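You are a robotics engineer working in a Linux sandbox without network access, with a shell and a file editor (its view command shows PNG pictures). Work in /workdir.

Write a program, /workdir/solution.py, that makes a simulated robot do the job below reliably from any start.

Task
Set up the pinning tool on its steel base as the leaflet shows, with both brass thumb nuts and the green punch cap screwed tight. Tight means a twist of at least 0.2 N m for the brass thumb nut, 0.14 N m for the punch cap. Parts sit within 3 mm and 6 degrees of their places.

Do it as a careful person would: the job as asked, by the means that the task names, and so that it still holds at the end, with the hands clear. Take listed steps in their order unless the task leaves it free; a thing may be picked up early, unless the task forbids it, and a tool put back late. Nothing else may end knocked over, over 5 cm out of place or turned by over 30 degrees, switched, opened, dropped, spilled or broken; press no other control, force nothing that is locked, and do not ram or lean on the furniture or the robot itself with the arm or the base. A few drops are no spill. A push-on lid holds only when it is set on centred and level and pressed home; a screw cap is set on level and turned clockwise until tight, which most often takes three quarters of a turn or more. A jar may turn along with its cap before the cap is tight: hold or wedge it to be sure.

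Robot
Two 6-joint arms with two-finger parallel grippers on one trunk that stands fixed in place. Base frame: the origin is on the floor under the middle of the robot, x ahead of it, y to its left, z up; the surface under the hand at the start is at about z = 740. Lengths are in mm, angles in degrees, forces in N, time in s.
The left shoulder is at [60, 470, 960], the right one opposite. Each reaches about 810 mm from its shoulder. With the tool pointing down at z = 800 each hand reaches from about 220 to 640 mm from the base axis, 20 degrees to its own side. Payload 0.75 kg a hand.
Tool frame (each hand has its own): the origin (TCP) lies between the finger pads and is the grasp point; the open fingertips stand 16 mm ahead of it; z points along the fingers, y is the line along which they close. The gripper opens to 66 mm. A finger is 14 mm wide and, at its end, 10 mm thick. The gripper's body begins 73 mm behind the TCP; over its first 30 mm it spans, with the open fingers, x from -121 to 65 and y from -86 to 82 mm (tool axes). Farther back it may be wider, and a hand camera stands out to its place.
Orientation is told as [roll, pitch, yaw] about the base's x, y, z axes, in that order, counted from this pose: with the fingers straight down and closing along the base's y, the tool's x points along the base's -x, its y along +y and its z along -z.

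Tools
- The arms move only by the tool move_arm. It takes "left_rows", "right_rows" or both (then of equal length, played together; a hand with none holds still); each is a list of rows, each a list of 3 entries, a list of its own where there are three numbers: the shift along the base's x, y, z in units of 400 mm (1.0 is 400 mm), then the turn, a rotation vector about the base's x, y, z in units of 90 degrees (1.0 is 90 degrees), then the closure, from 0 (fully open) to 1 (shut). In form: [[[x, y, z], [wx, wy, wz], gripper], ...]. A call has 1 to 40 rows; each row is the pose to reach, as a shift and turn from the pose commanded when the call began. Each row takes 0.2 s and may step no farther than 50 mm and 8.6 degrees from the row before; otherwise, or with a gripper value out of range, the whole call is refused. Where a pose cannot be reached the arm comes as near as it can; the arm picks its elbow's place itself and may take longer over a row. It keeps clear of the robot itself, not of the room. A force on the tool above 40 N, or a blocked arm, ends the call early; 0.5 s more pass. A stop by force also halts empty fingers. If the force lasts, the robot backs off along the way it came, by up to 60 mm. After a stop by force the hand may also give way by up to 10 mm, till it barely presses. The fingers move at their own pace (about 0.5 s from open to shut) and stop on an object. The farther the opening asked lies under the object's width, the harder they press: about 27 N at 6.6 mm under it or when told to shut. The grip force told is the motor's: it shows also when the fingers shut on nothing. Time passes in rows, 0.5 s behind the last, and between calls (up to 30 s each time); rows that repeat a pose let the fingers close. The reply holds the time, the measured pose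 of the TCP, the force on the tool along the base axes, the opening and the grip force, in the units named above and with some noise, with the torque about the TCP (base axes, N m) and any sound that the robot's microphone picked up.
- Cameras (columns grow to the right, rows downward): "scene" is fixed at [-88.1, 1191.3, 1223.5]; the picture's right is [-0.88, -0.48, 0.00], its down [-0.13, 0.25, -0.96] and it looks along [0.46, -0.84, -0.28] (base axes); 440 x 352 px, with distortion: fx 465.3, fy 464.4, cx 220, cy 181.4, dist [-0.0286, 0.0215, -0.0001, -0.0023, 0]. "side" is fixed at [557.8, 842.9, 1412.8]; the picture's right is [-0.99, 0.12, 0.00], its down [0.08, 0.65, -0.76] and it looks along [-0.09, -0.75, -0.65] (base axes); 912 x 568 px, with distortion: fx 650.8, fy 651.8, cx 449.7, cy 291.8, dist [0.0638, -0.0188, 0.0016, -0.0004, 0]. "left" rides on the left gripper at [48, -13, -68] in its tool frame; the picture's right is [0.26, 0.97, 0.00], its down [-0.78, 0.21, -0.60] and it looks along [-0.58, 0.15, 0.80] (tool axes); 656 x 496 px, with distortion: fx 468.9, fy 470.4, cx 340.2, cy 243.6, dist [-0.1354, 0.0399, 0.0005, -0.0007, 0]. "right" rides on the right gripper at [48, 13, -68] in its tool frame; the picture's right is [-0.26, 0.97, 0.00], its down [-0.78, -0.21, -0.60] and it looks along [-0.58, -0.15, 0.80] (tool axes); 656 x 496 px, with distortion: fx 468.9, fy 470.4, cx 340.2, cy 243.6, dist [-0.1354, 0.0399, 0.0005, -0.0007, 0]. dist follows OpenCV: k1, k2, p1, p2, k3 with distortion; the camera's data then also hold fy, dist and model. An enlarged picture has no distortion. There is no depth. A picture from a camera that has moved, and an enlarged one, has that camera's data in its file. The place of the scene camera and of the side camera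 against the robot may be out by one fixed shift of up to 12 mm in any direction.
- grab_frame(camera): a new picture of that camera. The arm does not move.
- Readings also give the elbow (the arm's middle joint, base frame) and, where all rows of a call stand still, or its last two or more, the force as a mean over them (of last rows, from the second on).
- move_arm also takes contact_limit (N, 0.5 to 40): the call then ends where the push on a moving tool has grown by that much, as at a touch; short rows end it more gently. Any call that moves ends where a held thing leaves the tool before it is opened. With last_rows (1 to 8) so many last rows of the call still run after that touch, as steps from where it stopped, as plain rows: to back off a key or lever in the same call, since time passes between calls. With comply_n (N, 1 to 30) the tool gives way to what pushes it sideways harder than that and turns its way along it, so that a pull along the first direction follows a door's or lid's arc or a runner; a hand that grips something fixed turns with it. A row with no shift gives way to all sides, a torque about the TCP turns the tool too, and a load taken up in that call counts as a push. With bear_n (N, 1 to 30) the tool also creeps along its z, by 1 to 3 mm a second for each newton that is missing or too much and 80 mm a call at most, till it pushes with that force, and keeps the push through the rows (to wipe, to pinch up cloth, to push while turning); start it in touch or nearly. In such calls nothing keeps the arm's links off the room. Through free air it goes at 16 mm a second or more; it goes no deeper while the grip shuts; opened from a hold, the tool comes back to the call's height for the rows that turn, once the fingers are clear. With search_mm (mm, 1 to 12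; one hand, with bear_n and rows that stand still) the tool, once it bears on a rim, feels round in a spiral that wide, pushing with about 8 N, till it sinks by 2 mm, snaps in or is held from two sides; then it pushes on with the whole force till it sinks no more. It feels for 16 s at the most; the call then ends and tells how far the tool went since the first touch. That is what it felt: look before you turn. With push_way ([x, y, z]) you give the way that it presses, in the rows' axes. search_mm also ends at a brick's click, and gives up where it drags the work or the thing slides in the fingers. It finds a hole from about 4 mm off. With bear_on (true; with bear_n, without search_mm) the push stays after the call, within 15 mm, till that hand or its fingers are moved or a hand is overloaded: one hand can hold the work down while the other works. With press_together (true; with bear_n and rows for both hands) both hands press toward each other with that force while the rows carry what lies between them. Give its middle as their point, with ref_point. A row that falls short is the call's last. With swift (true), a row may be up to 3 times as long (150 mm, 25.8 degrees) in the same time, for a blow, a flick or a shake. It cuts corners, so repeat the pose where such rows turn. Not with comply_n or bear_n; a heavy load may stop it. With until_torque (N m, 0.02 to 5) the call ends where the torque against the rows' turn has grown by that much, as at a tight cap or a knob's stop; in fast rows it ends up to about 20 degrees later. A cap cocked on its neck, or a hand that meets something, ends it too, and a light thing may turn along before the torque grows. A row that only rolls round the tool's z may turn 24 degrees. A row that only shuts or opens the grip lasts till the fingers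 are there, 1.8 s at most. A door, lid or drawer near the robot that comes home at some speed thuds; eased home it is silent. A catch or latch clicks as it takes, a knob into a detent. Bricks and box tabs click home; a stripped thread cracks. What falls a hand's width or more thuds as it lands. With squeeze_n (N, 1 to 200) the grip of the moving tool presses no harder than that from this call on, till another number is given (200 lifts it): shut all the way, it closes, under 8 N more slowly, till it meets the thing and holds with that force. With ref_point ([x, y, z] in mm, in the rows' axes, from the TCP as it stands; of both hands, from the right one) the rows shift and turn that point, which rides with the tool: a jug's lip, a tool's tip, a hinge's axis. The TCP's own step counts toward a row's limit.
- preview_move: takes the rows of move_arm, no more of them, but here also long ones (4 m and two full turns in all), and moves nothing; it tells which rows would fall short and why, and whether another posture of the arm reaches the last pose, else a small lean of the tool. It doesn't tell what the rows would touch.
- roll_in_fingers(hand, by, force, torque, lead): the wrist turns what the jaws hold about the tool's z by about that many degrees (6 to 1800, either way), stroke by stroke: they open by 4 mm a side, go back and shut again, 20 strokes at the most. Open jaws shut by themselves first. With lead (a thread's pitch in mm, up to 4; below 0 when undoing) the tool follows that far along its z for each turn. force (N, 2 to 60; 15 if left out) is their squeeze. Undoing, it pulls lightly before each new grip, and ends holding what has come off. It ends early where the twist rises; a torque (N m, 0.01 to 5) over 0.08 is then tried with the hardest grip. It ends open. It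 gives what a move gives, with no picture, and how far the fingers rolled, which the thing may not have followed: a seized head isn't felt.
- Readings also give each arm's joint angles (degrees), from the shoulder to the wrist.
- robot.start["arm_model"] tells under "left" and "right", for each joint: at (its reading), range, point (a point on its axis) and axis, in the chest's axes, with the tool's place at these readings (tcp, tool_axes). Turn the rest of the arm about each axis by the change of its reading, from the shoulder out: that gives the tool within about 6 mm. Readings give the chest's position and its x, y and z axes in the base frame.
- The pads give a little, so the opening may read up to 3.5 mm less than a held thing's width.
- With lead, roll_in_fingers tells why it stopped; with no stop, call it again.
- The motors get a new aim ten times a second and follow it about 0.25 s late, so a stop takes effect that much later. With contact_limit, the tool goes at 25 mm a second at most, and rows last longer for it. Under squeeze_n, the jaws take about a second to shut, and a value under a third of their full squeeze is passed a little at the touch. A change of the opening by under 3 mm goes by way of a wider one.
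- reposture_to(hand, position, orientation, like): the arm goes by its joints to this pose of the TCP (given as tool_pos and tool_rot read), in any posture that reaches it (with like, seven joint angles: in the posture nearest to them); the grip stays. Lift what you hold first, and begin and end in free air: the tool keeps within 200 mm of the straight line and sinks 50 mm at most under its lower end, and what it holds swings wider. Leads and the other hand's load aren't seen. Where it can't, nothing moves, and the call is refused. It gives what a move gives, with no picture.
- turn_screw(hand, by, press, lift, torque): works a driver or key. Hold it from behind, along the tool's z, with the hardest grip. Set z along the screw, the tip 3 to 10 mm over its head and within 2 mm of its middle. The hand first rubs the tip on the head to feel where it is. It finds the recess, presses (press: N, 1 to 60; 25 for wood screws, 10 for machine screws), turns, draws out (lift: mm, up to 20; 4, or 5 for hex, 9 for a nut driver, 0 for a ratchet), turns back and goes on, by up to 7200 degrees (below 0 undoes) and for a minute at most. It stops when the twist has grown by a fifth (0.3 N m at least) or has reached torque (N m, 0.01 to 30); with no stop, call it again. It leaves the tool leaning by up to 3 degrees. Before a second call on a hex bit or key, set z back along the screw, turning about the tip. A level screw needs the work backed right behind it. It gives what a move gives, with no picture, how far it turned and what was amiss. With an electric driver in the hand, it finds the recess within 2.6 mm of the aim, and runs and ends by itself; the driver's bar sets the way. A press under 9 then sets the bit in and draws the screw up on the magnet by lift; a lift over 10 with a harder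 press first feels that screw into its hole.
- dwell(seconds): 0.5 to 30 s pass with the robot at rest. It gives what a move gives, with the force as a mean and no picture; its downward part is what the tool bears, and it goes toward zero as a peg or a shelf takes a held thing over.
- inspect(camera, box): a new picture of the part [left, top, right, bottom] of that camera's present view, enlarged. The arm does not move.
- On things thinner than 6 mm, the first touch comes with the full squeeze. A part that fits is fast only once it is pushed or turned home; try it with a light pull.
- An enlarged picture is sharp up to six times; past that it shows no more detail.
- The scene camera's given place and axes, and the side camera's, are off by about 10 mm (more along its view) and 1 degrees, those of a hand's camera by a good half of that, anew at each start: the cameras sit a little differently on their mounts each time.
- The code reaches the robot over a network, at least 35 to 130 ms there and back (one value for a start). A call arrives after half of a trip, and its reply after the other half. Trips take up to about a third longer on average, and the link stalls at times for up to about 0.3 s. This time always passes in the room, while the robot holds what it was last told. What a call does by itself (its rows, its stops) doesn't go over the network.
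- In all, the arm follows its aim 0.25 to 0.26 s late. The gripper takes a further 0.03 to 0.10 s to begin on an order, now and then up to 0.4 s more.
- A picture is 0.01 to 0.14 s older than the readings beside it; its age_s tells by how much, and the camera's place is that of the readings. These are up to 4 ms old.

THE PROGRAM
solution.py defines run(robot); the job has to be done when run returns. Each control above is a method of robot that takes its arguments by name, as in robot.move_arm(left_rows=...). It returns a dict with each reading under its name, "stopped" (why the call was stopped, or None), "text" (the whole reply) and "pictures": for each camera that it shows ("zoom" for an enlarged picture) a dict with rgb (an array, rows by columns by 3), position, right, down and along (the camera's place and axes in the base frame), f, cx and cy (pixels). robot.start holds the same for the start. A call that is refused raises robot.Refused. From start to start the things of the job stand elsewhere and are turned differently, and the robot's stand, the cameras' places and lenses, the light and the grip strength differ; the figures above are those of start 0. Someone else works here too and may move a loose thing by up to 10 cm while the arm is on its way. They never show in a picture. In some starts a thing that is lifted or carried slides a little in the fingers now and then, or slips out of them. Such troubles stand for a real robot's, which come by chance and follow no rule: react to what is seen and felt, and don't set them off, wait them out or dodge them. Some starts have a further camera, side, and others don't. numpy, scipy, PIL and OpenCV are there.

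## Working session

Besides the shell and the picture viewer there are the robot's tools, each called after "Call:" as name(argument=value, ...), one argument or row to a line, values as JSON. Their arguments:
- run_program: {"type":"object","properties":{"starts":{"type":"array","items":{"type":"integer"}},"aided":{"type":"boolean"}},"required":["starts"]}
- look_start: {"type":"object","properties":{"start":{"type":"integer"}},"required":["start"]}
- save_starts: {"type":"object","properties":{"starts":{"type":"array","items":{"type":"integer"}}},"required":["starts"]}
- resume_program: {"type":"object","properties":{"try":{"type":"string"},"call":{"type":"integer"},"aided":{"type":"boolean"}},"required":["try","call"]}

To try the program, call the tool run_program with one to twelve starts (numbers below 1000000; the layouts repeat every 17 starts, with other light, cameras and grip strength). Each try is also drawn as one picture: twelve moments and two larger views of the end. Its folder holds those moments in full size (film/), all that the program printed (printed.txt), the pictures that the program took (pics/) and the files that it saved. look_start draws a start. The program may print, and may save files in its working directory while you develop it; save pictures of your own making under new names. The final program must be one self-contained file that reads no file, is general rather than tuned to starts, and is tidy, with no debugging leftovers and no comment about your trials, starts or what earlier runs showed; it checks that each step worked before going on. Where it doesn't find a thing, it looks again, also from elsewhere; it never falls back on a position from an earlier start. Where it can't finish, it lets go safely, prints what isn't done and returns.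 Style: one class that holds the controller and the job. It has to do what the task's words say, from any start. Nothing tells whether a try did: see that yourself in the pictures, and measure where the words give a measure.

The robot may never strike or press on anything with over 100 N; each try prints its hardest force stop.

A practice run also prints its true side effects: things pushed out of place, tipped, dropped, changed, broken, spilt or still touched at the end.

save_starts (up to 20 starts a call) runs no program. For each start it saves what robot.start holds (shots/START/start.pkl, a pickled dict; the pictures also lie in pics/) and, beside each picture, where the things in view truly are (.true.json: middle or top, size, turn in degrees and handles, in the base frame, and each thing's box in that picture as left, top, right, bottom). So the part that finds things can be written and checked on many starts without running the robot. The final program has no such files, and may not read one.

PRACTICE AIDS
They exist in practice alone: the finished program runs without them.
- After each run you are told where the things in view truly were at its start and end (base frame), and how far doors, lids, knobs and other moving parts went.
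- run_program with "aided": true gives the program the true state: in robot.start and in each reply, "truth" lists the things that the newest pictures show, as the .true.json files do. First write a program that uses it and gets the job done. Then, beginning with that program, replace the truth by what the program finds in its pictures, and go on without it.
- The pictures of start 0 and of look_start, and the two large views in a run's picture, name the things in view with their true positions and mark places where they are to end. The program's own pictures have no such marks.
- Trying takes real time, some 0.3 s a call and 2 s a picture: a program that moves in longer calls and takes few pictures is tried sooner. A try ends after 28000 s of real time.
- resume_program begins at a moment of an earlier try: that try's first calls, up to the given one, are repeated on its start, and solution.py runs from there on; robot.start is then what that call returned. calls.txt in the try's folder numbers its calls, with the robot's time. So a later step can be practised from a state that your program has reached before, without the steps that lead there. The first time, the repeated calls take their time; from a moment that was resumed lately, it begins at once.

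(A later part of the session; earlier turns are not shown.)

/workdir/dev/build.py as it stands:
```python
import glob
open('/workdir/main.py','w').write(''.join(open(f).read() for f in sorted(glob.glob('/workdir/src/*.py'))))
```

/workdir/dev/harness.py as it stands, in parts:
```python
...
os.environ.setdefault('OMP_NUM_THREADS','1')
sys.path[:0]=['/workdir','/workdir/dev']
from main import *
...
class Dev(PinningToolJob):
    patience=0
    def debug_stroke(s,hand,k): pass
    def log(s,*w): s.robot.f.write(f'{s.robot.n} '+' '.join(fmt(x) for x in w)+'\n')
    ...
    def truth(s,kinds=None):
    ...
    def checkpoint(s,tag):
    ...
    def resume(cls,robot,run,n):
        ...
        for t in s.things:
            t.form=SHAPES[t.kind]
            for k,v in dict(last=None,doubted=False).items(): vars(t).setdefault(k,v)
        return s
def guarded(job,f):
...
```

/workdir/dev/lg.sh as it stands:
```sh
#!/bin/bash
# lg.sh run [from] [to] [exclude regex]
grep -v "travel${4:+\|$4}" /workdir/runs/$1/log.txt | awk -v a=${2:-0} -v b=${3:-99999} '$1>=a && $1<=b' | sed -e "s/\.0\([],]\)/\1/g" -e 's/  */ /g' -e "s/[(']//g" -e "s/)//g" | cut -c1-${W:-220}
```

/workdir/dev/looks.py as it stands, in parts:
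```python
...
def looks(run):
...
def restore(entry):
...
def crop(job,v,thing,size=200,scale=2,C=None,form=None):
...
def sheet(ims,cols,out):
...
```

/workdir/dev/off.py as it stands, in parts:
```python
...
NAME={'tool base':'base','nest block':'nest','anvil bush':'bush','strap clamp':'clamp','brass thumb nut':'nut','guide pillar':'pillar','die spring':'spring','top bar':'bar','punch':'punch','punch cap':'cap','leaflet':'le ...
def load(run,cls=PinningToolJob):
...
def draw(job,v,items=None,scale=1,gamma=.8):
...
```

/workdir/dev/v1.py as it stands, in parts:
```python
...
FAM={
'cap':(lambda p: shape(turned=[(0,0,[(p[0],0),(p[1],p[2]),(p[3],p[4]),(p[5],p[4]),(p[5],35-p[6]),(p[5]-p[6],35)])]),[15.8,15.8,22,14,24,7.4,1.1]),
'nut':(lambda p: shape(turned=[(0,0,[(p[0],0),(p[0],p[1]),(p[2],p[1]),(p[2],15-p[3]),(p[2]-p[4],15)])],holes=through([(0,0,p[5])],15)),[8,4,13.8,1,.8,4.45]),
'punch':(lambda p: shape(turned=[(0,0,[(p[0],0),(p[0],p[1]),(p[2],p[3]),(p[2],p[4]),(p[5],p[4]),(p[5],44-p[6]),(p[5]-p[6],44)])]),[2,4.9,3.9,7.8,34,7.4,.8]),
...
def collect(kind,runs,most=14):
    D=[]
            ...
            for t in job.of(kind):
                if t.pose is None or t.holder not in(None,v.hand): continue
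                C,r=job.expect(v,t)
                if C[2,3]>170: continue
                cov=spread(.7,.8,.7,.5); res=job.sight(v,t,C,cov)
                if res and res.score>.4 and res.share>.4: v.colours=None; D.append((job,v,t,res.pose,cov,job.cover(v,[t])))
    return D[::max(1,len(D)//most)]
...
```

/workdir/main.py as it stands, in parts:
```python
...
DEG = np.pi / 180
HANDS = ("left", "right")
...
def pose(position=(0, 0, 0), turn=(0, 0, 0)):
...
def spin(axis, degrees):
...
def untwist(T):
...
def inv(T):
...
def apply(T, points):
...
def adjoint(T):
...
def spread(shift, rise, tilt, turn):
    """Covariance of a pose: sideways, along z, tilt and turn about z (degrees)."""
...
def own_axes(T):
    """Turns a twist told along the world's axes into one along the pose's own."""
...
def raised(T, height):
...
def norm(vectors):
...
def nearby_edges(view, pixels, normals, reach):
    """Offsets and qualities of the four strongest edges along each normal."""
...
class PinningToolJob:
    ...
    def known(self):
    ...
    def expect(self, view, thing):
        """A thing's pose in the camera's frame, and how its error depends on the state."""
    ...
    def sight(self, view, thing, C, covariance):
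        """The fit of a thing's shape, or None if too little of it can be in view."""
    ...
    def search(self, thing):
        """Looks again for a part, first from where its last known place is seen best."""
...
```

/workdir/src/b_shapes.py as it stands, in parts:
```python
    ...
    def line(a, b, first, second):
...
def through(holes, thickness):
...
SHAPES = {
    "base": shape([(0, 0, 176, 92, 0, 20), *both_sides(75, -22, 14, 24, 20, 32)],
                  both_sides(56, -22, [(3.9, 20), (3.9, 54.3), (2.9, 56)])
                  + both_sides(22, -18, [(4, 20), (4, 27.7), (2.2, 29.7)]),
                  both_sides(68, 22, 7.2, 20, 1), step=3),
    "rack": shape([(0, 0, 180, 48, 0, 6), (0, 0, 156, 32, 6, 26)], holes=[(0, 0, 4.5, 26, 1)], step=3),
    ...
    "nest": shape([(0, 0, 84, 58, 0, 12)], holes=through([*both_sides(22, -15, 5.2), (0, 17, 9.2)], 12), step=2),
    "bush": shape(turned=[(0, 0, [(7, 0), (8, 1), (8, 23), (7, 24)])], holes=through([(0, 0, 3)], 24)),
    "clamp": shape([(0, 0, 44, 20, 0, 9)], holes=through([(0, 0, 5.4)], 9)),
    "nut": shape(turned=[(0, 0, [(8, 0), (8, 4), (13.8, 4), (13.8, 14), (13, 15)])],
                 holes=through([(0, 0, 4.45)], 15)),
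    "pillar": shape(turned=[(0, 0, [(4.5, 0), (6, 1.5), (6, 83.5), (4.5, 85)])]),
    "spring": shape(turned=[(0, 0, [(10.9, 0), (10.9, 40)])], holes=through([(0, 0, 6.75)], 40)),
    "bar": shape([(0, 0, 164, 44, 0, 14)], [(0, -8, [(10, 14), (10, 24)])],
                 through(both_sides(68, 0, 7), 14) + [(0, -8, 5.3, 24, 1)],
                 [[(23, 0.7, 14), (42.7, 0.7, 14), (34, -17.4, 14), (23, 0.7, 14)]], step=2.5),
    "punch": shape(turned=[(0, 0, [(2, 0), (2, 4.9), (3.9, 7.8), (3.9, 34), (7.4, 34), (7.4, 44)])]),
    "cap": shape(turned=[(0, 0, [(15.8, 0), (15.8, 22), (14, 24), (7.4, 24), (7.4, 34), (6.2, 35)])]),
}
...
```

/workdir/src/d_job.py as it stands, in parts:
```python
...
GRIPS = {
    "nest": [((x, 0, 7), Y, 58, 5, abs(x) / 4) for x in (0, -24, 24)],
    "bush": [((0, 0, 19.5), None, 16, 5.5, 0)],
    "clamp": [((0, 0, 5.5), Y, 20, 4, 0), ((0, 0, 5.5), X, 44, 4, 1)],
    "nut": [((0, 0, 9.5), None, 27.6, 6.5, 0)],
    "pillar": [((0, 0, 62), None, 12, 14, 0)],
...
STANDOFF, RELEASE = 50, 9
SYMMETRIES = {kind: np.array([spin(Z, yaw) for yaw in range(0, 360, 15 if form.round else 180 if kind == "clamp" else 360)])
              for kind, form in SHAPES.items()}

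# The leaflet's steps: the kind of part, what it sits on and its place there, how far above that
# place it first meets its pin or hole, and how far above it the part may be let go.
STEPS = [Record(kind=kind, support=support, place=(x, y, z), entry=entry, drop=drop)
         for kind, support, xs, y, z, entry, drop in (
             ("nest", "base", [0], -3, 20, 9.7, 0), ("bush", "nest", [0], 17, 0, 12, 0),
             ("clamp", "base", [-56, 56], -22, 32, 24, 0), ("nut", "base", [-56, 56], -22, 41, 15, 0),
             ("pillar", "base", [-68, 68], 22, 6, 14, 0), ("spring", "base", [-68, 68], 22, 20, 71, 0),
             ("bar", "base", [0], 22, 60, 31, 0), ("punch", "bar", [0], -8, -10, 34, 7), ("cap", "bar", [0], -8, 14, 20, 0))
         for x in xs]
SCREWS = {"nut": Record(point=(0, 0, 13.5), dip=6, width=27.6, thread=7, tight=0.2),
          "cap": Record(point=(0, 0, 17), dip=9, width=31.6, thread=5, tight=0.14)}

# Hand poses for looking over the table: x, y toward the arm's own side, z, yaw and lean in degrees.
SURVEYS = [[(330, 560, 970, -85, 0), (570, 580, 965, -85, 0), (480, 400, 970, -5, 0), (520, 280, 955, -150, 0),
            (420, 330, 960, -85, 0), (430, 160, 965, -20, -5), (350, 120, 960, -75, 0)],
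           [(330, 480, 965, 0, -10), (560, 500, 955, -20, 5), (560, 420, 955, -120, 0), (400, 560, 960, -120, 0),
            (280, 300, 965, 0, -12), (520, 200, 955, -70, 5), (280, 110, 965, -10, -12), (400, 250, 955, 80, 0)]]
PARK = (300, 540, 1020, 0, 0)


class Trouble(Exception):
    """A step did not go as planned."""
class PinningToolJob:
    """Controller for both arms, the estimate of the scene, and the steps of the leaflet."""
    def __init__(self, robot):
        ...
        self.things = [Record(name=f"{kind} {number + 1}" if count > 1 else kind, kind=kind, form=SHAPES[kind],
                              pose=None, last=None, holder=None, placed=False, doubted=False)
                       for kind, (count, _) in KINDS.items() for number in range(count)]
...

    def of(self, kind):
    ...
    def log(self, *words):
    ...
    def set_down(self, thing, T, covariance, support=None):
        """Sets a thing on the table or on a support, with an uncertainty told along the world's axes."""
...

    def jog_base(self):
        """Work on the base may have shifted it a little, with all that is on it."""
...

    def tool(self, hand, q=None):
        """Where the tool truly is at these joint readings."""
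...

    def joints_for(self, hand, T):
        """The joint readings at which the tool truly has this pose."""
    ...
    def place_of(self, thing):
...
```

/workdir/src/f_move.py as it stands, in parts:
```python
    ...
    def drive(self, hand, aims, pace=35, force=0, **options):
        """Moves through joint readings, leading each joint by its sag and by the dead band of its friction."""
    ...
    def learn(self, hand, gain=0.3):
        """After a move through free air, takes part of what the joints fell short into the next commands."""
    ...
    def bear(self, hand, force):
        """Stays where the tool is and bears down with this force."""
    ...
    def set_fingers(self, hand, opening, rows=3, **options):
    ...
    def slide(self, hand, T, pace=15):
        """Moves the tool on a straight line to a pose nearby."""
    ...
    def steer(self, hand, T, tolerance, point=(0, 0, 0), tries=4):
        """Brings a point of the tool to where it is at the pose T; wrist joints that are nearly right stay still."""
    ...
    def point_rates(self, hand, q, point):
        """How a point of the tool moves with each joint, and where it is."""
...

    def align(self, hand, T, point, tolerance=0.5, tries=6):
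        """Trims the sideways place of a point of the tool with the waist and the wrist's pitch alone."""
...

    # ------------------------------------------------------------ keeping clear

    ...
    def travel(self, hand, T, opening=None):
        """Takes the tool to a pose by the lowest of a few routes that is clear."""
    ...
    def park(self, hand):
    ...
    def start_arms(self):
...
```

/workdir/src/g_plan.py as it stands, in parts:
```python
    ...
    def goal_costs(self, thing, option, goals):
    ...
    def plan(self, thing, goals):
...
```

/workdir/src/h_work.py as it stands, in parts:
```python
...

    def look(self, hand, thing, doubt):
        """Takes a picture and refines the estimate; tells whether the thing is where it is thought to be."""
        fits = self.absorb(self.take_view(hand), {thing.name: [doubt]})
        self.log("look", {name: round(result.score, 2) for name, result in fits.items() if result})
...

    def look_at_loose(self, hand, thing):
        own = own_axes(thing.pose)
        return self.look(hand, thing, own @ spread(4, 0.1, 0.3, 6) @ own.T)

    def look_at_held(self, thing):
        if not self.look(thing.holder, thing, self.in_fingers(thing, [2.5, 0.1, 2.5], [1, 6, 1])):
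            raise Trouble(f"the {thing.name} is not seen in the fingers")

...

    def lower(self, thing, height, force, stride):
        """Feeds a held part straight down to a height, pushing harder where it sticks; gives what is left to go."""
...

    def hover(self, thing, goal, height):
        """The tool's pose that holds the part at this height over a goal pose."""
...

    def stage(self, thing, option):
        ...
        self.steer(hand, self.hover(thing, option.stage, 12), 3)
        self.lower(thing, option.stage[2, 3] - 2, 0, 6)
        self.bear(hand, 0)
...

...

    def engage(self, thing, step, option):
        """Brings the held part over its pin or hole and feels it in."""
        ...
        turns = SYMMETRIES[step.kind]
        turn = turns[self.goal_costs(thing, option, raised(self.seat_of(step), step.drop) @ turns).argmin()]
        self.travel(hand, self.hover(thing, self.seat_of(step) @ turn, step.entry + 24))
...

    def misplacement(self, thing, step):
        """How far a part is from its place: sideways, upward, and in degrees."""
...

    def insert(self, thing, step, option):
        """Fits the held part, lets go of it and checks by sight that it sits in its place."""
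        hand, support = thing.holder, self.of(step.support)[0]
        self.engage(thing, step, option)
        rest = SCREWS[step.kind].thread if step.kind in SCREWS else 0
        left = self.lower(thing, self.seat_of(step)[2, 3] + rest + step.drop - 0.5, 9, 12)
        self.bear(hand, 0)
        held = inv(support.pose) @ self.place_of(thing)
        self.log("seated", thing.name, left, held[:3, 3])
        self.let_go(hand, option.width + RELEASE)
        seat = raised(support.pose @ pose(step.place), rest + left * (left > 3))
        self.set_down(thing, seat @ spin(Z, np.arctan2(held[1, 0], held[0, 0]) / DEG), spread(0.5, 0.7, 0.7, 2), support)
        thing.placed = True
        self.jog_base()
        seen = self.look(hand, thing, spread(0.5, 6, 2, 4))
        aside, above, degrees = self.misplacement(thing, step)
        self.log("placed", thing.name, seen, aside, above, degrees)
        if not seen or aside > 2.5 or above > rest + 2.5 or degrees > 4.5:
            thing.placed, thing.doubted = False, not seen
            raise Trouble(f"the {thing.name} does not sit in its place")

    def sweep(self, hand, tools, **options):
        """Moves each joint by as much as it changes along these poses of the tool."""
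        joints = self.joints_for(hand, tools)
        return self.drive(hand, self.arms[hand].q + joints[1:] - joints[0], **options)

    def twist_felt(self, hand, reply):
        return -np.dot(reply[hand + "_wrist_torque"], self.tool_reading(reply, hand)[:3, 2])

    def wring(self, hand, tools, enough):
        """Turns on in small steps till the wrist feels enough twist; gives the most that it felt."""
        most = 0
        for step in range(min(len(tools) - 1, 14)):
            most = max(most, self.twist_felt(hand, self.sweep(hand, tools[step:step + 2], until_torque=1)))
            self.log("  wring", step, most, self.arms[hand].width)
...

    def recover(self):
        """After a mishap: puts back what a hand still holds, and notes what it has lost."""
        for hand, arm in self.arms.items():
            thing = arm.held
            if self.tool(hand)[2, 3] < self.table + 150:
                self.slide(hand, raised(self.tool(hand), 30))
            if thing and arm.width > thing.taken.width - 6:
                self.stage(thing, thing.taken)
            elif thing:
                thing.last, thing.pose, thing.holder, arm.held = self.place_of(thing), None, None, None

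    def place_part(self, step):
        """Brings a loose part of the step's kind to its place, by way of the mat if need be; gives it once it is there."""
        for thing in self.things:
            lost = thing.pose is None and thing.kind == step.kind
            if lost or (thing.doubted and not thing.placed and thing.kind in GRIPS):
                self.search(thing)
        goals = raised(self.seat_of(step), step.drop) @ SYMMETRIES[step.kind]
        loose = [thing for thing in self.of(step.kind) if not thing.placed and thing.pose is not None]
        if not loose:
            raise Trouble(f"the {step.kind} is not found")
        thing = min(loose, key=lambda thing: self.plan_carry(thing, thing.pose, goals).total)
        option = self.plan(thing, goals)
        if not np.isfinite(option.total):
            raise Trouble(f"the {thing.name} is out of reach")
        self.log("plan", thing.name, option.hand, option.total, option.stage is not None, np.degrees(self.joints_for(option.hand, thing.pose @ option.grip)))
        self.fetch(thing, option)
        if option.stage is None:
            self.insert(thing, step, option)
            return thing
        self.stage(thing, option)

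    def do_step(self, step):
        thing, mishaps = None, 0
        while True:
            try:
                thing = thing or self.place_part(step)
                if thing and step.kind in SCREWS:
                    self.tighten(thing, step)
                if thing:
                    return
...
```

```bash
cd /workdir; cat > dev/ed.py <<'EOF'
def sub(path,old,new,count=1):
    p='/workdir/src/'+path; s=open(p).read()
    assert s.count(old)>=1,(path,old[:60])
    assert count!=1 or s.count(old)==1,('ambiguous',path,old[:60])
    open(p,'w').write(s.replace(old,new))
def between(path,a,b,new):
    p='/workdir/src/'+path; s=open(p).read(); i=s.index(a); j=s.index(b,i+1) if b else len(s)
    open(p,'w').write(s[:i]+new+s[j:])
EOF
cat > /tmp/e.py <<'EOF'
import sys; sys.path.insert(0,'/workdir/dev')
from ed import *
sub('b_shapes.py','[(8, 0), (8, 4), (13.8, 4), (13.8, 14), (13, 15)]','[(8, 0), (8, 5.5), (14.1, 5.5), (14.1, 13.5), (13.3, 15)]')
sub('b_shapes.py','[(4.5, 0), (6, 1.5), (6, 83.5), (4.5, 85)]','[(4.9, 0), (6, 1.6), (6, 83.4), (4.9, 85)]')
sub('b_shapes.py','[(10, 14), (10, 24)]','[(11, 14), (11, 23), (10, 24)]')
sub('b_shapes.py','[(2, 0), (2, 4.9), (3.9, 7.8), (3.9, 34), (7.4, 34), (7.4, 44)]','[(1.8, 0), (1.8, 4.9), (4, 7.8), (4, 34), (7.5, 34), (7.5, 44)]')
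sub('b_shapes.py','[(15.8, 0), (15.8, 22), (14, 24), (7.4, 24), (7.4, 34), (6.2, 35)]','[(16.3, 0), (16.2, 21.9), (14.6, 23.4), (7.4, 23.4), (7.4, 34), (6.3, 35)]')
between('d_job.py','# The leaflet\'s steps','# Hand poses for looking','''# The leaflet's steps: the kind of part, what it sits on and its place there, how far above that
# place it meets each pin or hole, and how far above it the part is let go.
STEPS = [Record(kind=kind, support=support, place=(x, y, z), entries=entries, release=release)
         for kind, support, xs, y, z, entries, release in (
             ("nest", "base", [0], -3, 20, [9.7], 0),
             ("bush", "nest", [0], 17, 0, [12], 0),
             ("clamp", "base", [-56, 56], -22, 32, [24], 0),
             ("nut", "base", [-56, 56], -22, 41, [15], 7),
             ("pillar", "base", [-68, 68], 22, 5, [15], 0),
             ("spring", "base", [-68, 68], 22, 20, [70], 0),
             ("bar", "base", [0], 22, 60, [30], 0),
             ("punch", "bar", [0], -8, -10, [34], 7),
             ("cap", "bar", [0], -8, 14, [20, 10], 3))
         for x in xs]
SCREWS = {"nut": Record(point=(0, 0, 13.5), dip=6, width=27.6, tight=0.2),
          "cap": Record(point=(0, 0, 17), dip=9, width=31.6, tight=0.14)}
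PATIENCE = 6

''')
sub('d_job.py','placed=False','placed=None')
sub('g_plan.py','step.drop','step.release')
between('f_move.py','    def align(','    # ------------------------------------------------------------ keeping','''    def align(self, hand, T, point, tolerance=0.7, tries=4):
        """Trims the sideways place of a point of the tool with the waist and the wrist's pitch alone."""
        arm, goal = self.arms[hand], apply(T, np.array([point], float))[0]
        for attempt in range(tries + 1):
            rates, now = self.point_rates(hand, arm.q, point)
            error = (goal - now)[:2]
            self.log("  align", attempt, error, now[2] - goal[2])
            if attempt == tries or norm(error) < tolerance + 0.1 * attempt:
                break
            rates = rates[:2, [0, 4]]
            change = np.linalg.lstsq(rates, error, rcond=None)[0]
            aim = arm.q.copy()
            aim[[0, 4]] += np.clip(change, -2 * DEG, 2 * DEG) * (np.abs(change) * norm(rates.T) > 0.6 * tolerance)
            self.drive(hand, [aim], 12)
            self.learn(hand, 0.4)
        return norm(error)

''')
between('h_work.py','    def lower(','    def hover(','''    def lower(self, thing, goal, force, stride):
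        """Feeds a held part straight down to a position, pushing harder where it sticks; gives what is left to go."""
        hand, push = thing.holder, 0
        arm, end = self.arms[hand], pose(goal[:3, 3] - self.place_of(thing)[:3, 3]) @ self.tool(hand)
        left = self.place_of(thing)[2, 3] - goal[2, 3]
        while left > 1 + push / 6 and push <= force:
            step = min(left, stride)
            aim = self.joints_for(hand, raised(end, left - step))
            aim[[0, 3, 5]] = np.where(np.abs(aim - arm.q) < [0.15 * DEG] * 3 + [0.4 * DEG] * 3, arm.q, aim)[[0, 3, 5]]
            reply = self.drive(hand, [aim], 4 + push, push)
            before, left = left, self.place_of(thing)[2, 3] - goal[2, 3]
            self.log("  lower", push, left, (self.place_of(thing) - goal)[:2, 3], reply[hand + "_ft_force"])
            push += 3 * (before - left < 0.35 * step)
        return left

'''.replace("[0.15 * DEG] * 3 + [0.4 * DEG] * 3","np.radians([0.15, 0, 0, 0.4, 0, 0.4])"))
sub('h_work.py','self.lower(thing, option.stage[2, 3] - 2, 0, 6)','self.lower(thing, raised(option.stage, -2), 0, 6)')
between('h_work.py','    def engage(','    def misplacement(','''    def engage(self, thing, step, turn):
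        """Brings the held part over its pin or hole and feels it in; tells whether it went all the way down."""
        hand = thing.holder
        self.look_at_held(thing)
        for height in (13, 4):
            T = self.hover(thing, self.seat_of(step) @ turn, step.entries[0] + height)
            self.slide(hand, T, pace=8)
            self.learn(hand)
            self.steer(hand, T, 2.5, thing.pose[:3, 3], 2)
        self.look_at_held(thing)
        seat = self.seat_of(step) @ turn
        for entry in step.entries:
            self.align(hand, self.hover(thing, seat, entry + 4), thing.pose[:3, 3])
            self.log("seat", seat[:3, 3], "part", untwist(inv(seat) @ self.place_of(thing)) * [1, 1, 1, 57, 57, 57])
            if self.lower(thing, raised(seat, max(entry - 6, step.release)), 6, 5) > 3:
                return False
        return self.lower(thing, raised(seat, step.release - 0.5), 9, 12) < 3.5

''')
between('h_work.py','    def insert(','    def sweep(','''    def insert(self, thing, step, option):
        """Fits the held part, lets go of it and checks by sight that it sits in its place."""
        hand, support, option.grip = thing.holder, self.of(step.support)[0], inv(thing.pose)
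        turns = SYMMETRIES[step.kind]
        turn = turns[self.goal_costs(thing, option, raised(self.seat_of(step), step.release) @ turns).argmin()]
        self.travel(hand, self.hover(thing, self.seat_of(step) @ turn, step.entries[0] + 24))
        attempts = 0
        while not self.engage(thing, step, turn):
            attempts += 1
            self.slide(hand, raised(self.tool(hand), self.seat_of(step)[2, 3] + step.entries[0] + 18
                                    - self.place_of(thing)[2, 3]), pace=8)
            self.learn(hand)
            if attempts == 4:
                raise Trouble(f"the {thing.name} does not go in")
        self.bear(hand, 0)
        held, rest = inv(support.pose) @ self.place_of(thing), step.release * (step.kind in SCREWS)
        self.log("seated", thing.name, held[:3, 3])
        self.let_go(hand, option.width + RELEASE)
        seat = raised(support.pose @ pose(step.place), rest) @ spin(Z, np.arctan2(held[1, 0], held[0, 0]) / DEG)
        self.set_down(thing, seat, spread(0.5, 0.7, 0.7, 2), support)
        thing.placed = step
        self.check_place(hand, thing, rest)

    def check_place(self, hand, thing, rest=0):
        """Makes sure by sight that a part sits in its place, or at most this far above it."""
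        self.jog_base()
        seen = self.look(hand, thing, spread(0.5, 6, 2, 4), spread(4, 6, 12, 10))
        aside, above, degrees = self.misplacement(thing, thing.placed)
        self.log("placed", thing.name, seen, aside, above, degrees)
        if not seen or aside > 2.5 or above > rest + 2.5 or degrees > 4.5:
            thing.placed, thing.doubted = None, not seen
            raise Trouble(f"the {thing.name} does not sit in its place")

''')
sub('h_work.py','def look(self, hand, thing, doubt):','def look(self, hand, thing, *doubts):')
sub('h_work.py','{thing.name: [doubt]}','{thing.name: doubts}')
sub('h_work.py','''self.in_fingers(thing, [2.5, 0.1, 2.5], [1, 6, 1])):''','''self.in_fingers(thing, [2.5, 0.1, 2.5], [1, 6, 1]),
                         self.in_fingers(thing, [5, 0.1, 5], [3, 16, 3])):''')
sub('h_work.py','''        self.jog_base()
        seen = self.look(hand, thing, spread(0.5, 6, 2, 4))
        self.log("tightened", thing.name, twists, seen, self.misplacement(thing, step))
''','''        self.log("tightened", thing.name, twists)
        self.check_place(hand, thing, step.release)
''')
between('h_work.py','    def recover(',None,'''    def recover(self):
        """After a mishap: puts back what a hand still holds, and notes what it has lost."""
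        for hand, arm in self.arms.items():
            thing = arm.held
            if thing and self.set_fingers(hand, 0) and arm.width < thing.taken.width - 6:
                thing.last, thing.pose, thing.holder, arm.held = self.place_of(thing), None, None, None
            if self.tool(hand)[2, 3] < self.table + 150:
                self.slide(hand, raised(self.tool(hand), 30))
            if arm.held:
                self.stage(thing, thing.taken)

    def persist(self, action, *arguments):
        """Carries out an action, trying again after each of a few mishaps."""
        for attempt in range(PATIENCE):
            try:
                if attempt:
                    self.recover()
                return action(*arguments)
            except Trouble as trouble:
                self.log("TROUBLE", trouble)
                if attempt == PATIENCE - 1:
                    raise

    def search_lost(self, kind):
        """Looks again for the loose parts that were not where they should be, and for those of this kind not yet found."""
        for thing in self.things:
            if thing.kind in GRIPS and not thing.placed and (thing.kind == kind if thing.pose is None else thing.doubted):
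                self.search(thing)

    def place_part(self, step):
        """Brings a loose part of the step's kind to its place, by way of the mat if need be."""
        for _ in range(3):
            self.search_lost(step.kind)
            goals = raised(self.seat_of(step), step.release) @ SYMMETRIES[step.kind]
            loose = [thing for thing in self.of(step.kind) if not thing.placed and thing.pose is not None]
            if not loose:
                raise Trouble(f"the {step.kind} is not found")
            thing = min(loose, key=lambda thing: self.plan_carry(thing, thing.pose, goals).total)
            option = self.plan(thing, goals)
            if not np.isfinite(option.total):
                break
            self.log("plan", thing.name, option.hand, option.total, option.stage is not None, np.degrees(self.joints_for(option.hand, thing.pose @ option.grip)))
            self.fetch(thing, option)
            if option.stage is None:
                return self.insert(thing, step, option)
            self.stage(thing, option)
        raise Trouble(f"the {thing.name} is out of reach")

    def do_step(self, step):
        if not any(thing.placed is step for thing in self.things):
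            self.place_part(step)
        if step.kind in SCREWS:
            self.tighten(next(thing for thing in self.things if thing.placed is step), step)

    def move_early(self, thing):
        """Moves a part to a free spot if the half-built tool would wall it in."""
        self.search_lost(thing.kind)
        option = thing.pose is not None and self.plan_early_move(thing)
        if option:
            self.log("early", thing.name, option.hand, option.total, option.stage[:2, 3])
            self.fetch(thing, option)
            self.stage(thing, option)

    def withdraw(self):
        """Lets go of anything still held and takes both hands away from the work."""
        self.recover()
        for hand in HANDS:
            self.park(hand)

    def run(self):
        steps = list(STEPS)
        try:
            self.start_arms()
            self.persist(self.survey)
            for thing in self.things:
                if thing.kind in GRIPS:
                    self.persist(self.move_early, thing)
            while steps:
                self.persist(self.do_step, steps[0])
                steps.pop(0)
        except (Trouble, self.robot.Refused) as trouble:
            print(f"Stopped: {trouble}. Not done: {', '.join(step.kind for step in steps)}.")
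        try:
            self.persist(self.withdraw)
        except (Trouble, self.robot.Refused) as trouble:
            print(f"The hands are not clear: {trouble}.")


def run(robot):
    PinningToolJob(robot).run()
''')
EOF
python3 /tmp/e.py && python3 dev/build.py && python3 dev/attrs.py | grep -v top
python3 - <<'EOF'
p='/workdir/dev/harness.py'; s=open(p).read()
s=s.replace("    patience=0\n","""    def do_step(s,step):
        super().do_step(step); s.truth([step.kind,'base']); s.checkpoint(step.kind+str(step.place[0]))
    def survey(s):
        super().survey(); s.truth(); s.checkpoint('survey')
    def recover(s):
        s.truth(); s.checkpoint('recover'); super().recover()
""")
s=s.replace("            t.form=SHAPES[t.kind]\n","            t.form=SHAPES[t.kind]\n            if isinstance(t.placed,Record): t.placed=[x for x in STEPS if x.kind==t.kind and x.place[0]==t.placed.place[0]][0]\n")
open(p,'w').write(s)
EOF
cat > solution.py <<'EOF'
import sys; sys.path.insert(0,'/workdir/dev')
from harness import *
def run(robot):
    job=Dev.resume(robot,'017_start9',642)
    def f():
        job.do_step(STEPS[-1]); job.withdraw()
    guarded(job,f)
EOF
```

```text
undefined methods: set()
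unused: ['__init__']
long lines [532, 741, 957, 1170, 1268, 1271, 1408, 1549, 1595, 1597, 1612] 1661
```

Call:
resume_program(
  try="017_start9",
  call=642,
  aided=true,
)

```text
start 9: the program ran to its end; ended at 1222 s after 2 calls; force stops 0; side effects: none; picture: runs/018_start9/film.png
truly, at the start (base frame, mm): tool base middle [450.0, 126.0, 768.0], turned -86.0 degrees; nest block middle [398.0, -57.0, 746.0], turned 90.0 degrees; anvil bush middle [347.0, 191.0, 752.0], turned 128.0 degrees; strap clamp middle [384.0, -242.0, 744.0], turned 8.0 degrees; guide pillar middle [576.0, 368.0, 788.0], turned -90.0 degrees; die spring middle [461.0, 295.0, 760.0], turned -178.0 degrees; strap clamp middle [362.0, 40.0, 744.0], turned -88.0 degrees; guide pillar middle [576.0, 252.0, 788.0], turned -90.0 degrees; die spring middle [417.0, 279.0, 760.0], turned 107.0 degrees; top bar middle [550.0, -72.0, 752.0], turned -179.0 degrees; punch middle [533.0, 428.0, 746.0], turned -92.0 degrees; brass thumb nut middle [561.0, 127.0, 747.0], turned -102.0 degrees; brass thumb nut middle [422.0, 339.0, 747.0], turned -85.0 degrees; punch cap middle [325.0, -28.0, 757.0], turned 126.0 degrees; yellow plug middle [355.0, -309.0, 746.0], turned 0.0 degrees; blue plug middle [390.0, -321.0, 746.0], turned 0.0 degrees
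truly, at the end (base frame, mm): tool base middle [448.0, 128.0, 768.0], turned -87.0 degrees; nest block middle [445.0, 127.0, 766.0], turned -87.0 degrees; strap clamp middle [429.0, 71.0, 776.0], turned -87.0 degrees; guide pillar middle [467.0, 196.0, 788.0], turned -76.0 degrees; die spring middle [467.0, 196.0, 780.0], turned -99.0 degrees; strap clamp middle [423.0, 182.0, 776.0], turned -87.0 degrees; guide pillar middle [474.0, 60.0, 788.0], turned -98.0 degrees; die spring middle [474.0, 60.0, 780.0], turned 94.0 degrees; top bar middle [471.0, 127.0, 812.0], turned -87.0 degrees; punch middle [463.0, 127.0, 812.0], turned 171.0 degrees; brass thumb nut middle [429.0, 71.0, 788.0], turned -180.0 degrees; brass thumb nut middle [423.0, 182.0, 788.0], turned -104.0 degrees; punch cap middle [325.0, -28.0, 757.0], turned 126.0 degrees; yellow plug middle [355.0, -309.0, 746.0], turned 0.0 degrees; blue plug middle [390.0, -321.0, 746.0], turned 0.0 degrees; white plug middle [462.0, -309.0, 746.0], turned -180.0 degrees
_step(STEPS[-1]); job.withdraw()
    ~~~~~~~~~~~^^^^^^^^^^^
  File "/workdir/dev/harness.py", line 28, in do_step
    super().do_step(step); s.truth([step.kind,'base']); s.checkpoint(step.kind+str(step.place[0]))
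    ~~~~~~~~~~~~~~~^^^^^^
  File "/workdir/main.py", line 1621, in do_step
    self.place_part(step)
    ~~~~~~~~~~~~~~~^^^^^^
  File "/workdir/main.py", line 1613, in place_part
    self.fetch(thing, option)
    ~~~~~~~~~~^^^^^^^^^^^^^^^
  File "/workdir/main.py", line 1374, in fetch
    raise Trouble(f"the {thing.name} is not where it was")
main.Trouble: the cap is not where it was
```

```bash
cd /workdir; dev/lg.sh 018_start9 | head; cat > /tmp/a.py <<'EOF'
import sys; sys.path.insert(0,'/workdir/dev')
from looks import *
E={e[0]:e for e in looks('018_start9')}; print(list(E))
job,v=restore(E[644]); cv2.imwrite('/tmp/m.png',draw(job,v,None,1.5))
EOF
python3 /tmp/a.py
```

```text
642 plan cap left 1.26 False [-61.72 54.52 59.98 -0.5 62.19 -19.95]
644 look {base: 0.82, cap: 0.42}
644 Traceback most recent call last: File "/workdir/dev/harness.py", line 63, in guarded try: f ~^^ File "solution.py", line 6, in f job.do_stepSTEPS[-1]; job.withdraw ~~~~~~~~~~~^^^^^^^^^^^ File "/workdir/dev/harness.py
644 CHECKPOINT end t 1222.20 cpu 4.32
[644]
```

View /tmp/m.png

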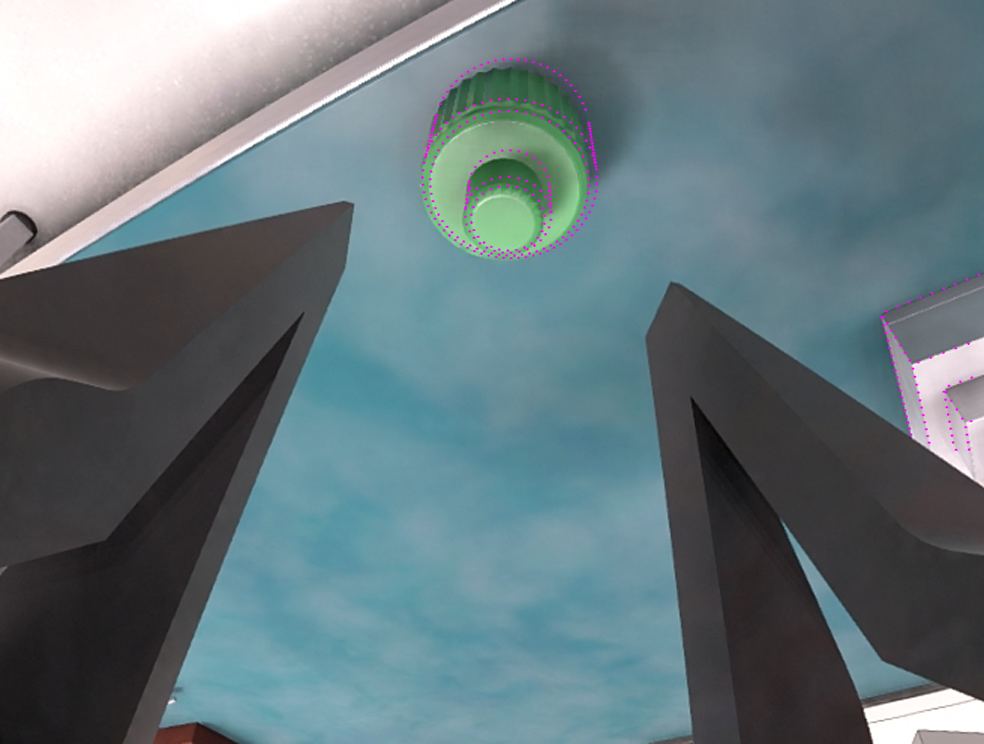

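```bash
cd /workdir; cat > /tmp/a.py <<'EOF'
import sys; sys.path.insert(0,'/workdir/dev')
from looks import *
E={e[0]:e for e in looks('018_start9')}
job,v=restore(E[644]); t=job.of('cap')[0]
C,r=job.expect(v,t); cov=r@job.covariance@r.T; print(np.sqrt(np.diag(cov))*[1,1,1,57,57,57]); ims=[]
own=own_axes(t.pose)
for d in (0,own@spread(4,.1,.3,6)@own.T,spread(4,3,1,1)):
    res=job.sight(v,t,C,cov+d); print(res.score,untwist(inv(C)@res.pose)*[1,1,1,57,57,57]); im=crop(job,v,t,160,4,res.pose)
    ims.append(im)
q=nearby_edges(v,res.line.pixels,res.line.normals,2)
xx,xy,yy=cv2.split(v.field); s=np.sqrt(np.hypot(xx-yy,2*xy)); v.rgb=np.repeat((np.clip(s/.1,0,1)*255).astype(np.uint8)[...,None],3,2); ims.append(crop(job,v,t,160,4,res.pose))
sheet(ims,2,'/tmp/m.png')
EOF
python3 /tmp/a.py
```

```text
[0.45 0.28 0.41 0.11 0.1  4.97]
0.4168598938768064 [-0.11 -0.46  0.52 -0.12  0.02 -0.08]
0.4976324346338257 [ 1.33 -1.98 -0.78 -0.13 -0.05 -0.32]
0.75333938714137 [ 2.37 -2.66 -4.92  0.06  1.05 -0.  ]
```

View /tmp/m.png

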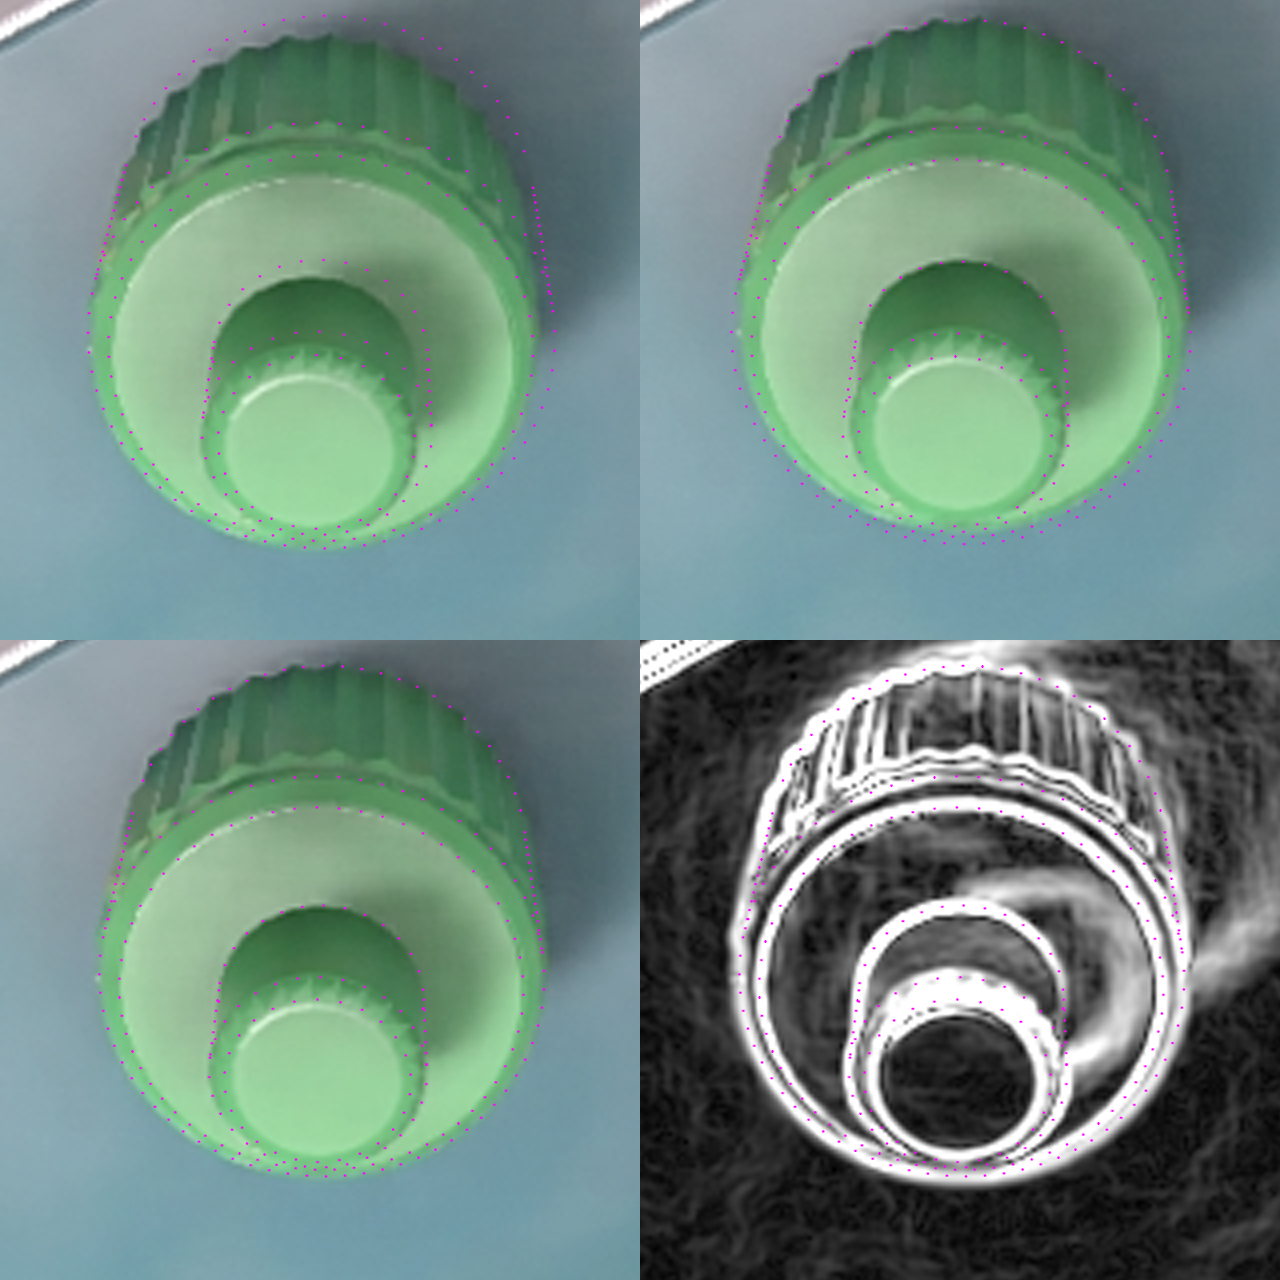

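```bash
cd /workdir; cat > /tmp/a.py <<'EOF'
import sys; sys.path.insert(0,'/workdir/dev')
from looks import *
import json
S={}
for f in glob.glob('shots/*/pics/*.true.json'):
    d=json.load(open(f)); d=d if isinstance(d,list) else d.get('things',d)
    for t in d:
        if t['name'] in NAME: S.setdefault(t['name'],set()).add(tuple(t['size']))
print(S)
R={}
for run in ('012_start9','014_start9','016_start9','017_start9','018_start9'):
  try: E=looks(run)
  except Exception as e: print(run,e); continue
  for e in E:
    try: job,v=restore(e)
    except Exception: continue
    row=[]
    for t in job.known():
        if t.kind=='leaflet' or t.holder not in(None,v.hand): continue
        C,r=job.expect(v,t); d=norm(apply(C,t.form.middle[None]))[0]
        if d>220: continue
        res=job.sight(v,t,C,spread(2,3,.4,1))
        if res and res.score>.62 and res.share>.55:
            dd=norm(apply(res.pose,t.form.middle[None]))[0]-d
            R.setdefault(t.kind+('*' if t.holder else '+' if t.placed else ''),[]).append(dd)
    if run[:3]=='017':
      for t in job.known():
        if t.holder:
            c=apply(job.place_of(t),t.form.middle[None])[0]
            tr=[x for x in e[2].get('truth',[]) if NAME.get(x['name'])==t.kind]
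            b=[x for x in e[2].get('truth',[]) if NAME.get(x['name'])=='base']
            if tr: print(e[0],t.name,min((c-x['centre'] for x in tr),key=norm),b and apply(job.of('base')[0].pose,SHAPES['base'].middle[None])[0]-b[0]['centre'],round(job.table,2))
for k in sorted(R): print(k,len(R[k]),np.round(np.median(R[k]),2),np.round(np.std(R[k]),2))
EOF
python3 /tmp/a.py
```

```text
{'tool base': {(176.0, 92.0, 56.0)}, 'nest block': {(84.0, 58.0, 12.0)}, 'anvil bush': {(16.0, 16.0, 24.0)}, 'strap clamp': {(44.0, 20.0, 9.0)}, 'guide pillar': {(12.0, 12.0, 85.0)}, 'die spring': {(22.0, 21.0, 40.0)}, 'top bar': {(164.0, 44.0, 24.0)}, 'punch': {(15.0, 15.0, 44.0)}, 'brass thumb nut': {(28.0, 28.0, 15.0)}, 'punch cap': {(32.0, 32.0, 35.0)}}
318 nut 1 [ 2.57  1.15 -0.93] [ 1.76  1.34 -0.17] 739.57
321 nut 1 [ 2.71  0.19 -1.  ] [ 1.72  1.33 -0.17] 739.57
447 pillar 2 [ 1.66  2.23 -1.45] [ 1.91  1.58 -0.04] 739.7
450 pillar 2 [ 2.12  1.61 -1.36] [ 1.95  1.52 -0.03] 739.7
482 pillar 1 [2.84 1.5  0.36] [ 2.    1.57 -0.04] 739.69
485 pillar 1 [2.22 1.92 0.03] [ 1.97  1.59 -0.03] 739.7
502 spring 1 [1.25 1.48 0.29] [ 2.04  1.51 -0.  ] 739.72
505 spring 1 [1.12 0.94 0.1 ] [2.05 1.52 0.01] 739.73
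532 spring 2 [1.86 1.65 0.74] [1.75 1.75 0.01] 739.75
535 spring 2 [1.28 1.95 0.59] [1.87 1.68 0.  ] 739.74
567 bar [0.33 1.63 0.07] [ 0.61  1.28 -0.05] 739.7
591 bar [ 1.43  1.29 -0.05] [ 1.06  1.33 -0.02] 739.73
594 bar [1.17 1.53 0.1 ] [ 1.11  1.35 -0.02] 739.72
624 punch [ 1.26  2.18 -3.1 ] [ 3.04 -0.64  0.02] 739.76
628 punch [ 1.67  1.39 -2.18] [ 3.22 -0.59  0.06] 739.8
657 cap [ 2.4   1.34 -1.61] [ 3.17 -0.96  0.09] 739.83
660 cap [ 2.15  0.12 -0.81] [ 3.19 -0.95  0.11] 739.84
bar 4 -0.16 0.05
bar* 3 -0.23 0.08
bar+ 2 -0.07 0.03
bush+ 11 0.83 0.37
cap 3 2.95 1.73
cap* 2 1.85 0.18
clamp+ 6 0.05 0.32
nut 6 2.91 0.66
nut* 7 1.93 0.25
nut+ 14 2.35 0.71
pillar 4 0.33 0.43
pillar+ 4 1.1 0.28
punch 2 0.2 0.15
rack 2 0.04 0.09
spring 9 0.04 0.25
spring* 4 -0.01 0.24
spring+ 2 0.17 0.03
```

```bash
cd /workdir; python3 - <<'EOF'
p='/workdir/dev/v1.py'; s=open(p).read()
s=s.replace("if t.pose is None or t.holder not in(None,v.hand): continue","if t.pose is None or t.holder: continue\n                if t.placed:\n                    z=(inv(job.of('base')[0].pose)@t.pose)[2,3]\n                    if kind=='nut':\n                        tr=[x for x in e[2]['truth'] if NAME.get(x['name'])=='nut' and norm(x['centre'][:2]-t.pose[:2,3])<8]\n                        if not tr or tr[0]['foot_top_z'][0]!=781: continue\n                        t.pose[2,3]+=41-z")
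s=s.replace("cov=spread(.7,.8,.7,.5); res","cov=own_axes(t.pose)@spread(1.2,.1,.2,2)@own_axes(t.pose).T; res").replace("res.score>.4","res.score>.3")
s=s.replace("[15.8,15.8,22,14,24,7.4,1.1]","[15.9,15.8,21.9,14.3,23.4,7.2,1.1]").replace("[8,4,13.8,1,.8,4.45]","[8,5.2,13.8,1.4,.8,4.4]")
open(p,'w').write(s)
EOF
(timeout 250 python3 dev/v1.py cap 017_start9 018_start9;timeout 250 python3 dev/v1.py bush 017_start9 014_start9 ) & timeout 250 python3 dev/v1.py nut 017_start9 016_start9 014_start9; wait
```

```text
cap 3 now [0.57 0.6  0.47]
[16.05 15.65 21.6  14.45 23.4   7.2   0.95] 0.6941029204197641 [0.72 0.67 0.7 ]
bush 9 now [0.92 0.93 0.78 0.86 0.84 0.91 0.85 0.89 0.89]
[8.   1.   2.85] 0.8827903315619665 [0.91 0.94 0.8  0.87 0.86 0.93 0.85 0.89 0.9 ]
nut 12 now [0.53 0.68 0.77 0.73 0.57 0.61 0.63 0.63 0.56 0.61 0.68 0.78]
[ 8.    5.5  13.65  1.4   0.8   4.4 ] 0.8079521867534414 [0.81 0.85 0.74 0.84 0.81 0.79 0.76 0.85 0.85 0.83 0.83 0.74]
```

```bash
cd /workdir; cat > /tmp/e.py <<'EOF'
import sys; sys.path.insert(0,'/workdir/dev')
from ed import *
sub('b_shapes.py','[(8, 0), (8, 5.5), (14.1, 5.5), (14.1, 13.5), (13.3, 15)]','[(8, 0), (8, 5.5), (13.7, 5.5), (13.7, 13.6), (12.9, 15)]')
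sub('b_shapes.py','(0, 0, 4.45)','(0, 0, 4.4)')
sub('b_shapes.py','through([(0, 0, 3)], 24)','through([(0, 0, 2.85)], 24)')
sub('b_shapes.py','(4, 7.8), (4, 34), (7.5, 34), (7.5, 44)]','(3.95, 7.8), (3.95, 34), (7.4, 34), (7.4, 44)]')
sub('b_shapes.py','[(16.3, 0), (16.2, 21.9), (14.6, 23.4), (7.4, 23.4), (7.4, 34), (6.3, 35)]','[(16, 0), (15.75, 21.7), (14.4, 23.4), (7.2, 23.4), (7.2, 34), (6.25, 35)]')
between('d_job.py','    def jog_base(','    def tool(','''    def jog(self):
        """Work on the tool may have shifted the base, the bar or a single part a little, with what is on it."""
        fitted = [thing for thing in self.things if thing.placed]
        groups = [(thing, [], spread(0.2, 0.2, 0.5, 0.4)) for thing in fitted]
        groups += [(self.of("base")[0], fitted, spread(0.6, 0, 0, 0.3))]
        groups += [(bar, [thing for thing in fitted if thing.placed.support == "bar"], spread(0.6, 0.2, 0, 0.3))
                   for bar in self.of("bar") if bar.placed]
        for carrier, riders, covariance in groups:
            rates = np.zeros((len(self.covariance), 6))
            for thing in (carrier, *riders):
                rates[thing.slot] = adjoint(inv(thing.pose) @ carrier.pose)
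            self.covariance += rates @ covariance @ rates.T

''')
sub('h_work.py','self.jog_base()','self.jog()',0)
sub('h_work.py','return self.look(hand, thing, own @ spread(4, 0.1, 0.3, 6) @ own.T)','return self.look(hand, thing, own @ spread(4, 0.1, 0.3, 6) @ own.T, own @ spread(6, 2, 1, 10) @ own.T)')
sub('h_work.py','aside > 2.5 or above > rest + 2.5 or degrees > 4.5','aside > 3 or above > rest + 2.8 or degrees > 5.5')
EOF
python3 /tmp/e.py && python3 dev/build.py && python3 dev/attrs.py | grep -v top
sed -i 's/job.do_step(STEPS\[-1\]); job.withdraw()/job.things[[t.kind for t in job.things].index("punch")].placed=STEPS[-2]; job.persist(job.do_step,STEPS[-1]); job.withdraw()/' solution.py
sed -i 's/^    def f():/    for t in job.things:\n        if t.placed is True: t.placed=min((x for x in STEPS if x.kind==t.kind),key=lambda x:job.misplacement(t,x)[0])\n        elif t.placed is False: t.placed=None\n    job.jog(); job.jog()\n    def f():/' solution.py; cat solution.py
```

```text
undefined methods: set()
unused: ['__init__']
long lines [532, 746, 962, 1175, 1273, 1276, 1413, 1554, 1600, 1602, 1617] 1666
import sys; sys.path.insert(0,'/workdir/dev')
from harness import *
def run(robot):
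    job=Dev.resume(robot,'017_start9',642)
    for t in job.things:
        if t.placed is True: t.placed=min((x for x in STEPS if x.kind==t.kind),key=lambda x:job.misplacement(t,x)[0])
        elif t.placed is False: t.placed=None
    job.jog(); job.jog()
    def f():
        job.things[[t.kind for t in job.things].index("punch")].placed=STEPS[-2]; job.persist(job.do_step,STEPS[-1]); job.withdraw()
    guarded(job,f)
```

Call:
resume_program(
  try="017_start9",
  call=642,
  aided=true,
)

```text
start 9: the program ran to its end; ended at 1406 s after 77 calls; force stops 0; side effects: none; picture: runs/019_start9/film.png
truly, at the start (base frame, mm): tool base middle [450.0, 126.0, 768.0], turned -86.0 degrees; nest block middle [398.0, -57.0, 746.0], turned 90.0 degrees; anvil bush middle [347.0, 191.0, 752.0], turned 128.0 degrees; strap clamp middle [384.0, -242.0, 744.0], turned 8.0 degrees; guide pillar middle [576.0, 368.0, 788.0], turned -90.0 degrees; die spring middle [461.0, 295.0, 760.0], turned -178.0 degrees; strap clamp middle [362.0, 40.0, 744.0], turned -88.0 degrees; guide pillar middle [576.0, 252.0, 788.0], turned -90.0 degrees; die spring middle [417.0, 279.0, 760.0], turned 107.0 degrees; top bar middle [550.0, -72.0, 752.0], turned -179.0 degrees; punch middle [533.0, 428.0, 746.0], turned -92.0 degrees; brass thumb nut middle [561.0, 127.0, 747.0], turned -102.0 degrees; brass thumb nut middle [422.0, 339.0, 747.0], turned -85.0 degrees; punch cap middle [325.0, -28.0, 757.0], turned 126.0 degrees; yellow plug middle [355.0, -309.0, 746.0], turned 0.0 degrees; blue plug middle [390.0, -321.0, 746.0], turned 0.0 degrees
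truly, at the end (base frame, mm): tool base middle [448.0, 128.0, 768.0], turned -87.0 degrees; nest block middle [445.0, 127.0, 766.0], turned -87.0 degrees; anvil bush middle [462.0, 128.0, 772.0], turned 130.0 degrees; strap clamp middle [429.0, 71.0, 776.0], turned -87.0 degrees; guide pillar middle [467.0, 196.0, 788.0], turned -77.0 degrees; die spring middle [467.0, 196.0, 780.0], turned -98.0 degrees; strap clamp middle [423.0, 182.0, 776.0], turned -87.0 degrees; guide pillar middle [473.0, 60.0, 788.0], turned -100.0 degrees; die spring middle [473.0, 60.0, 780.0], turned 96.0 degrees; top bar middle [470.0, 128.0, 812.0], turned -88.0 degrees; punch middle [462.0, 127.0, 812.0], turned 164.0 degrees; brass thumb nut middle [429.0, 71.0, 788.0], turned -180.0 degrees; brass thumb nut middle [423.0, 182.0, 788.0], turned -104.0 degrees; punch cap middle [462.0, 127.0, 832.0], turned 154.0 degrees; jack board middle [285.0, 735.0, 748.0], turned -98.0 degrees; yellow plug middle [355.0, -309.0, 746.0], turned 0.0 degrees
```

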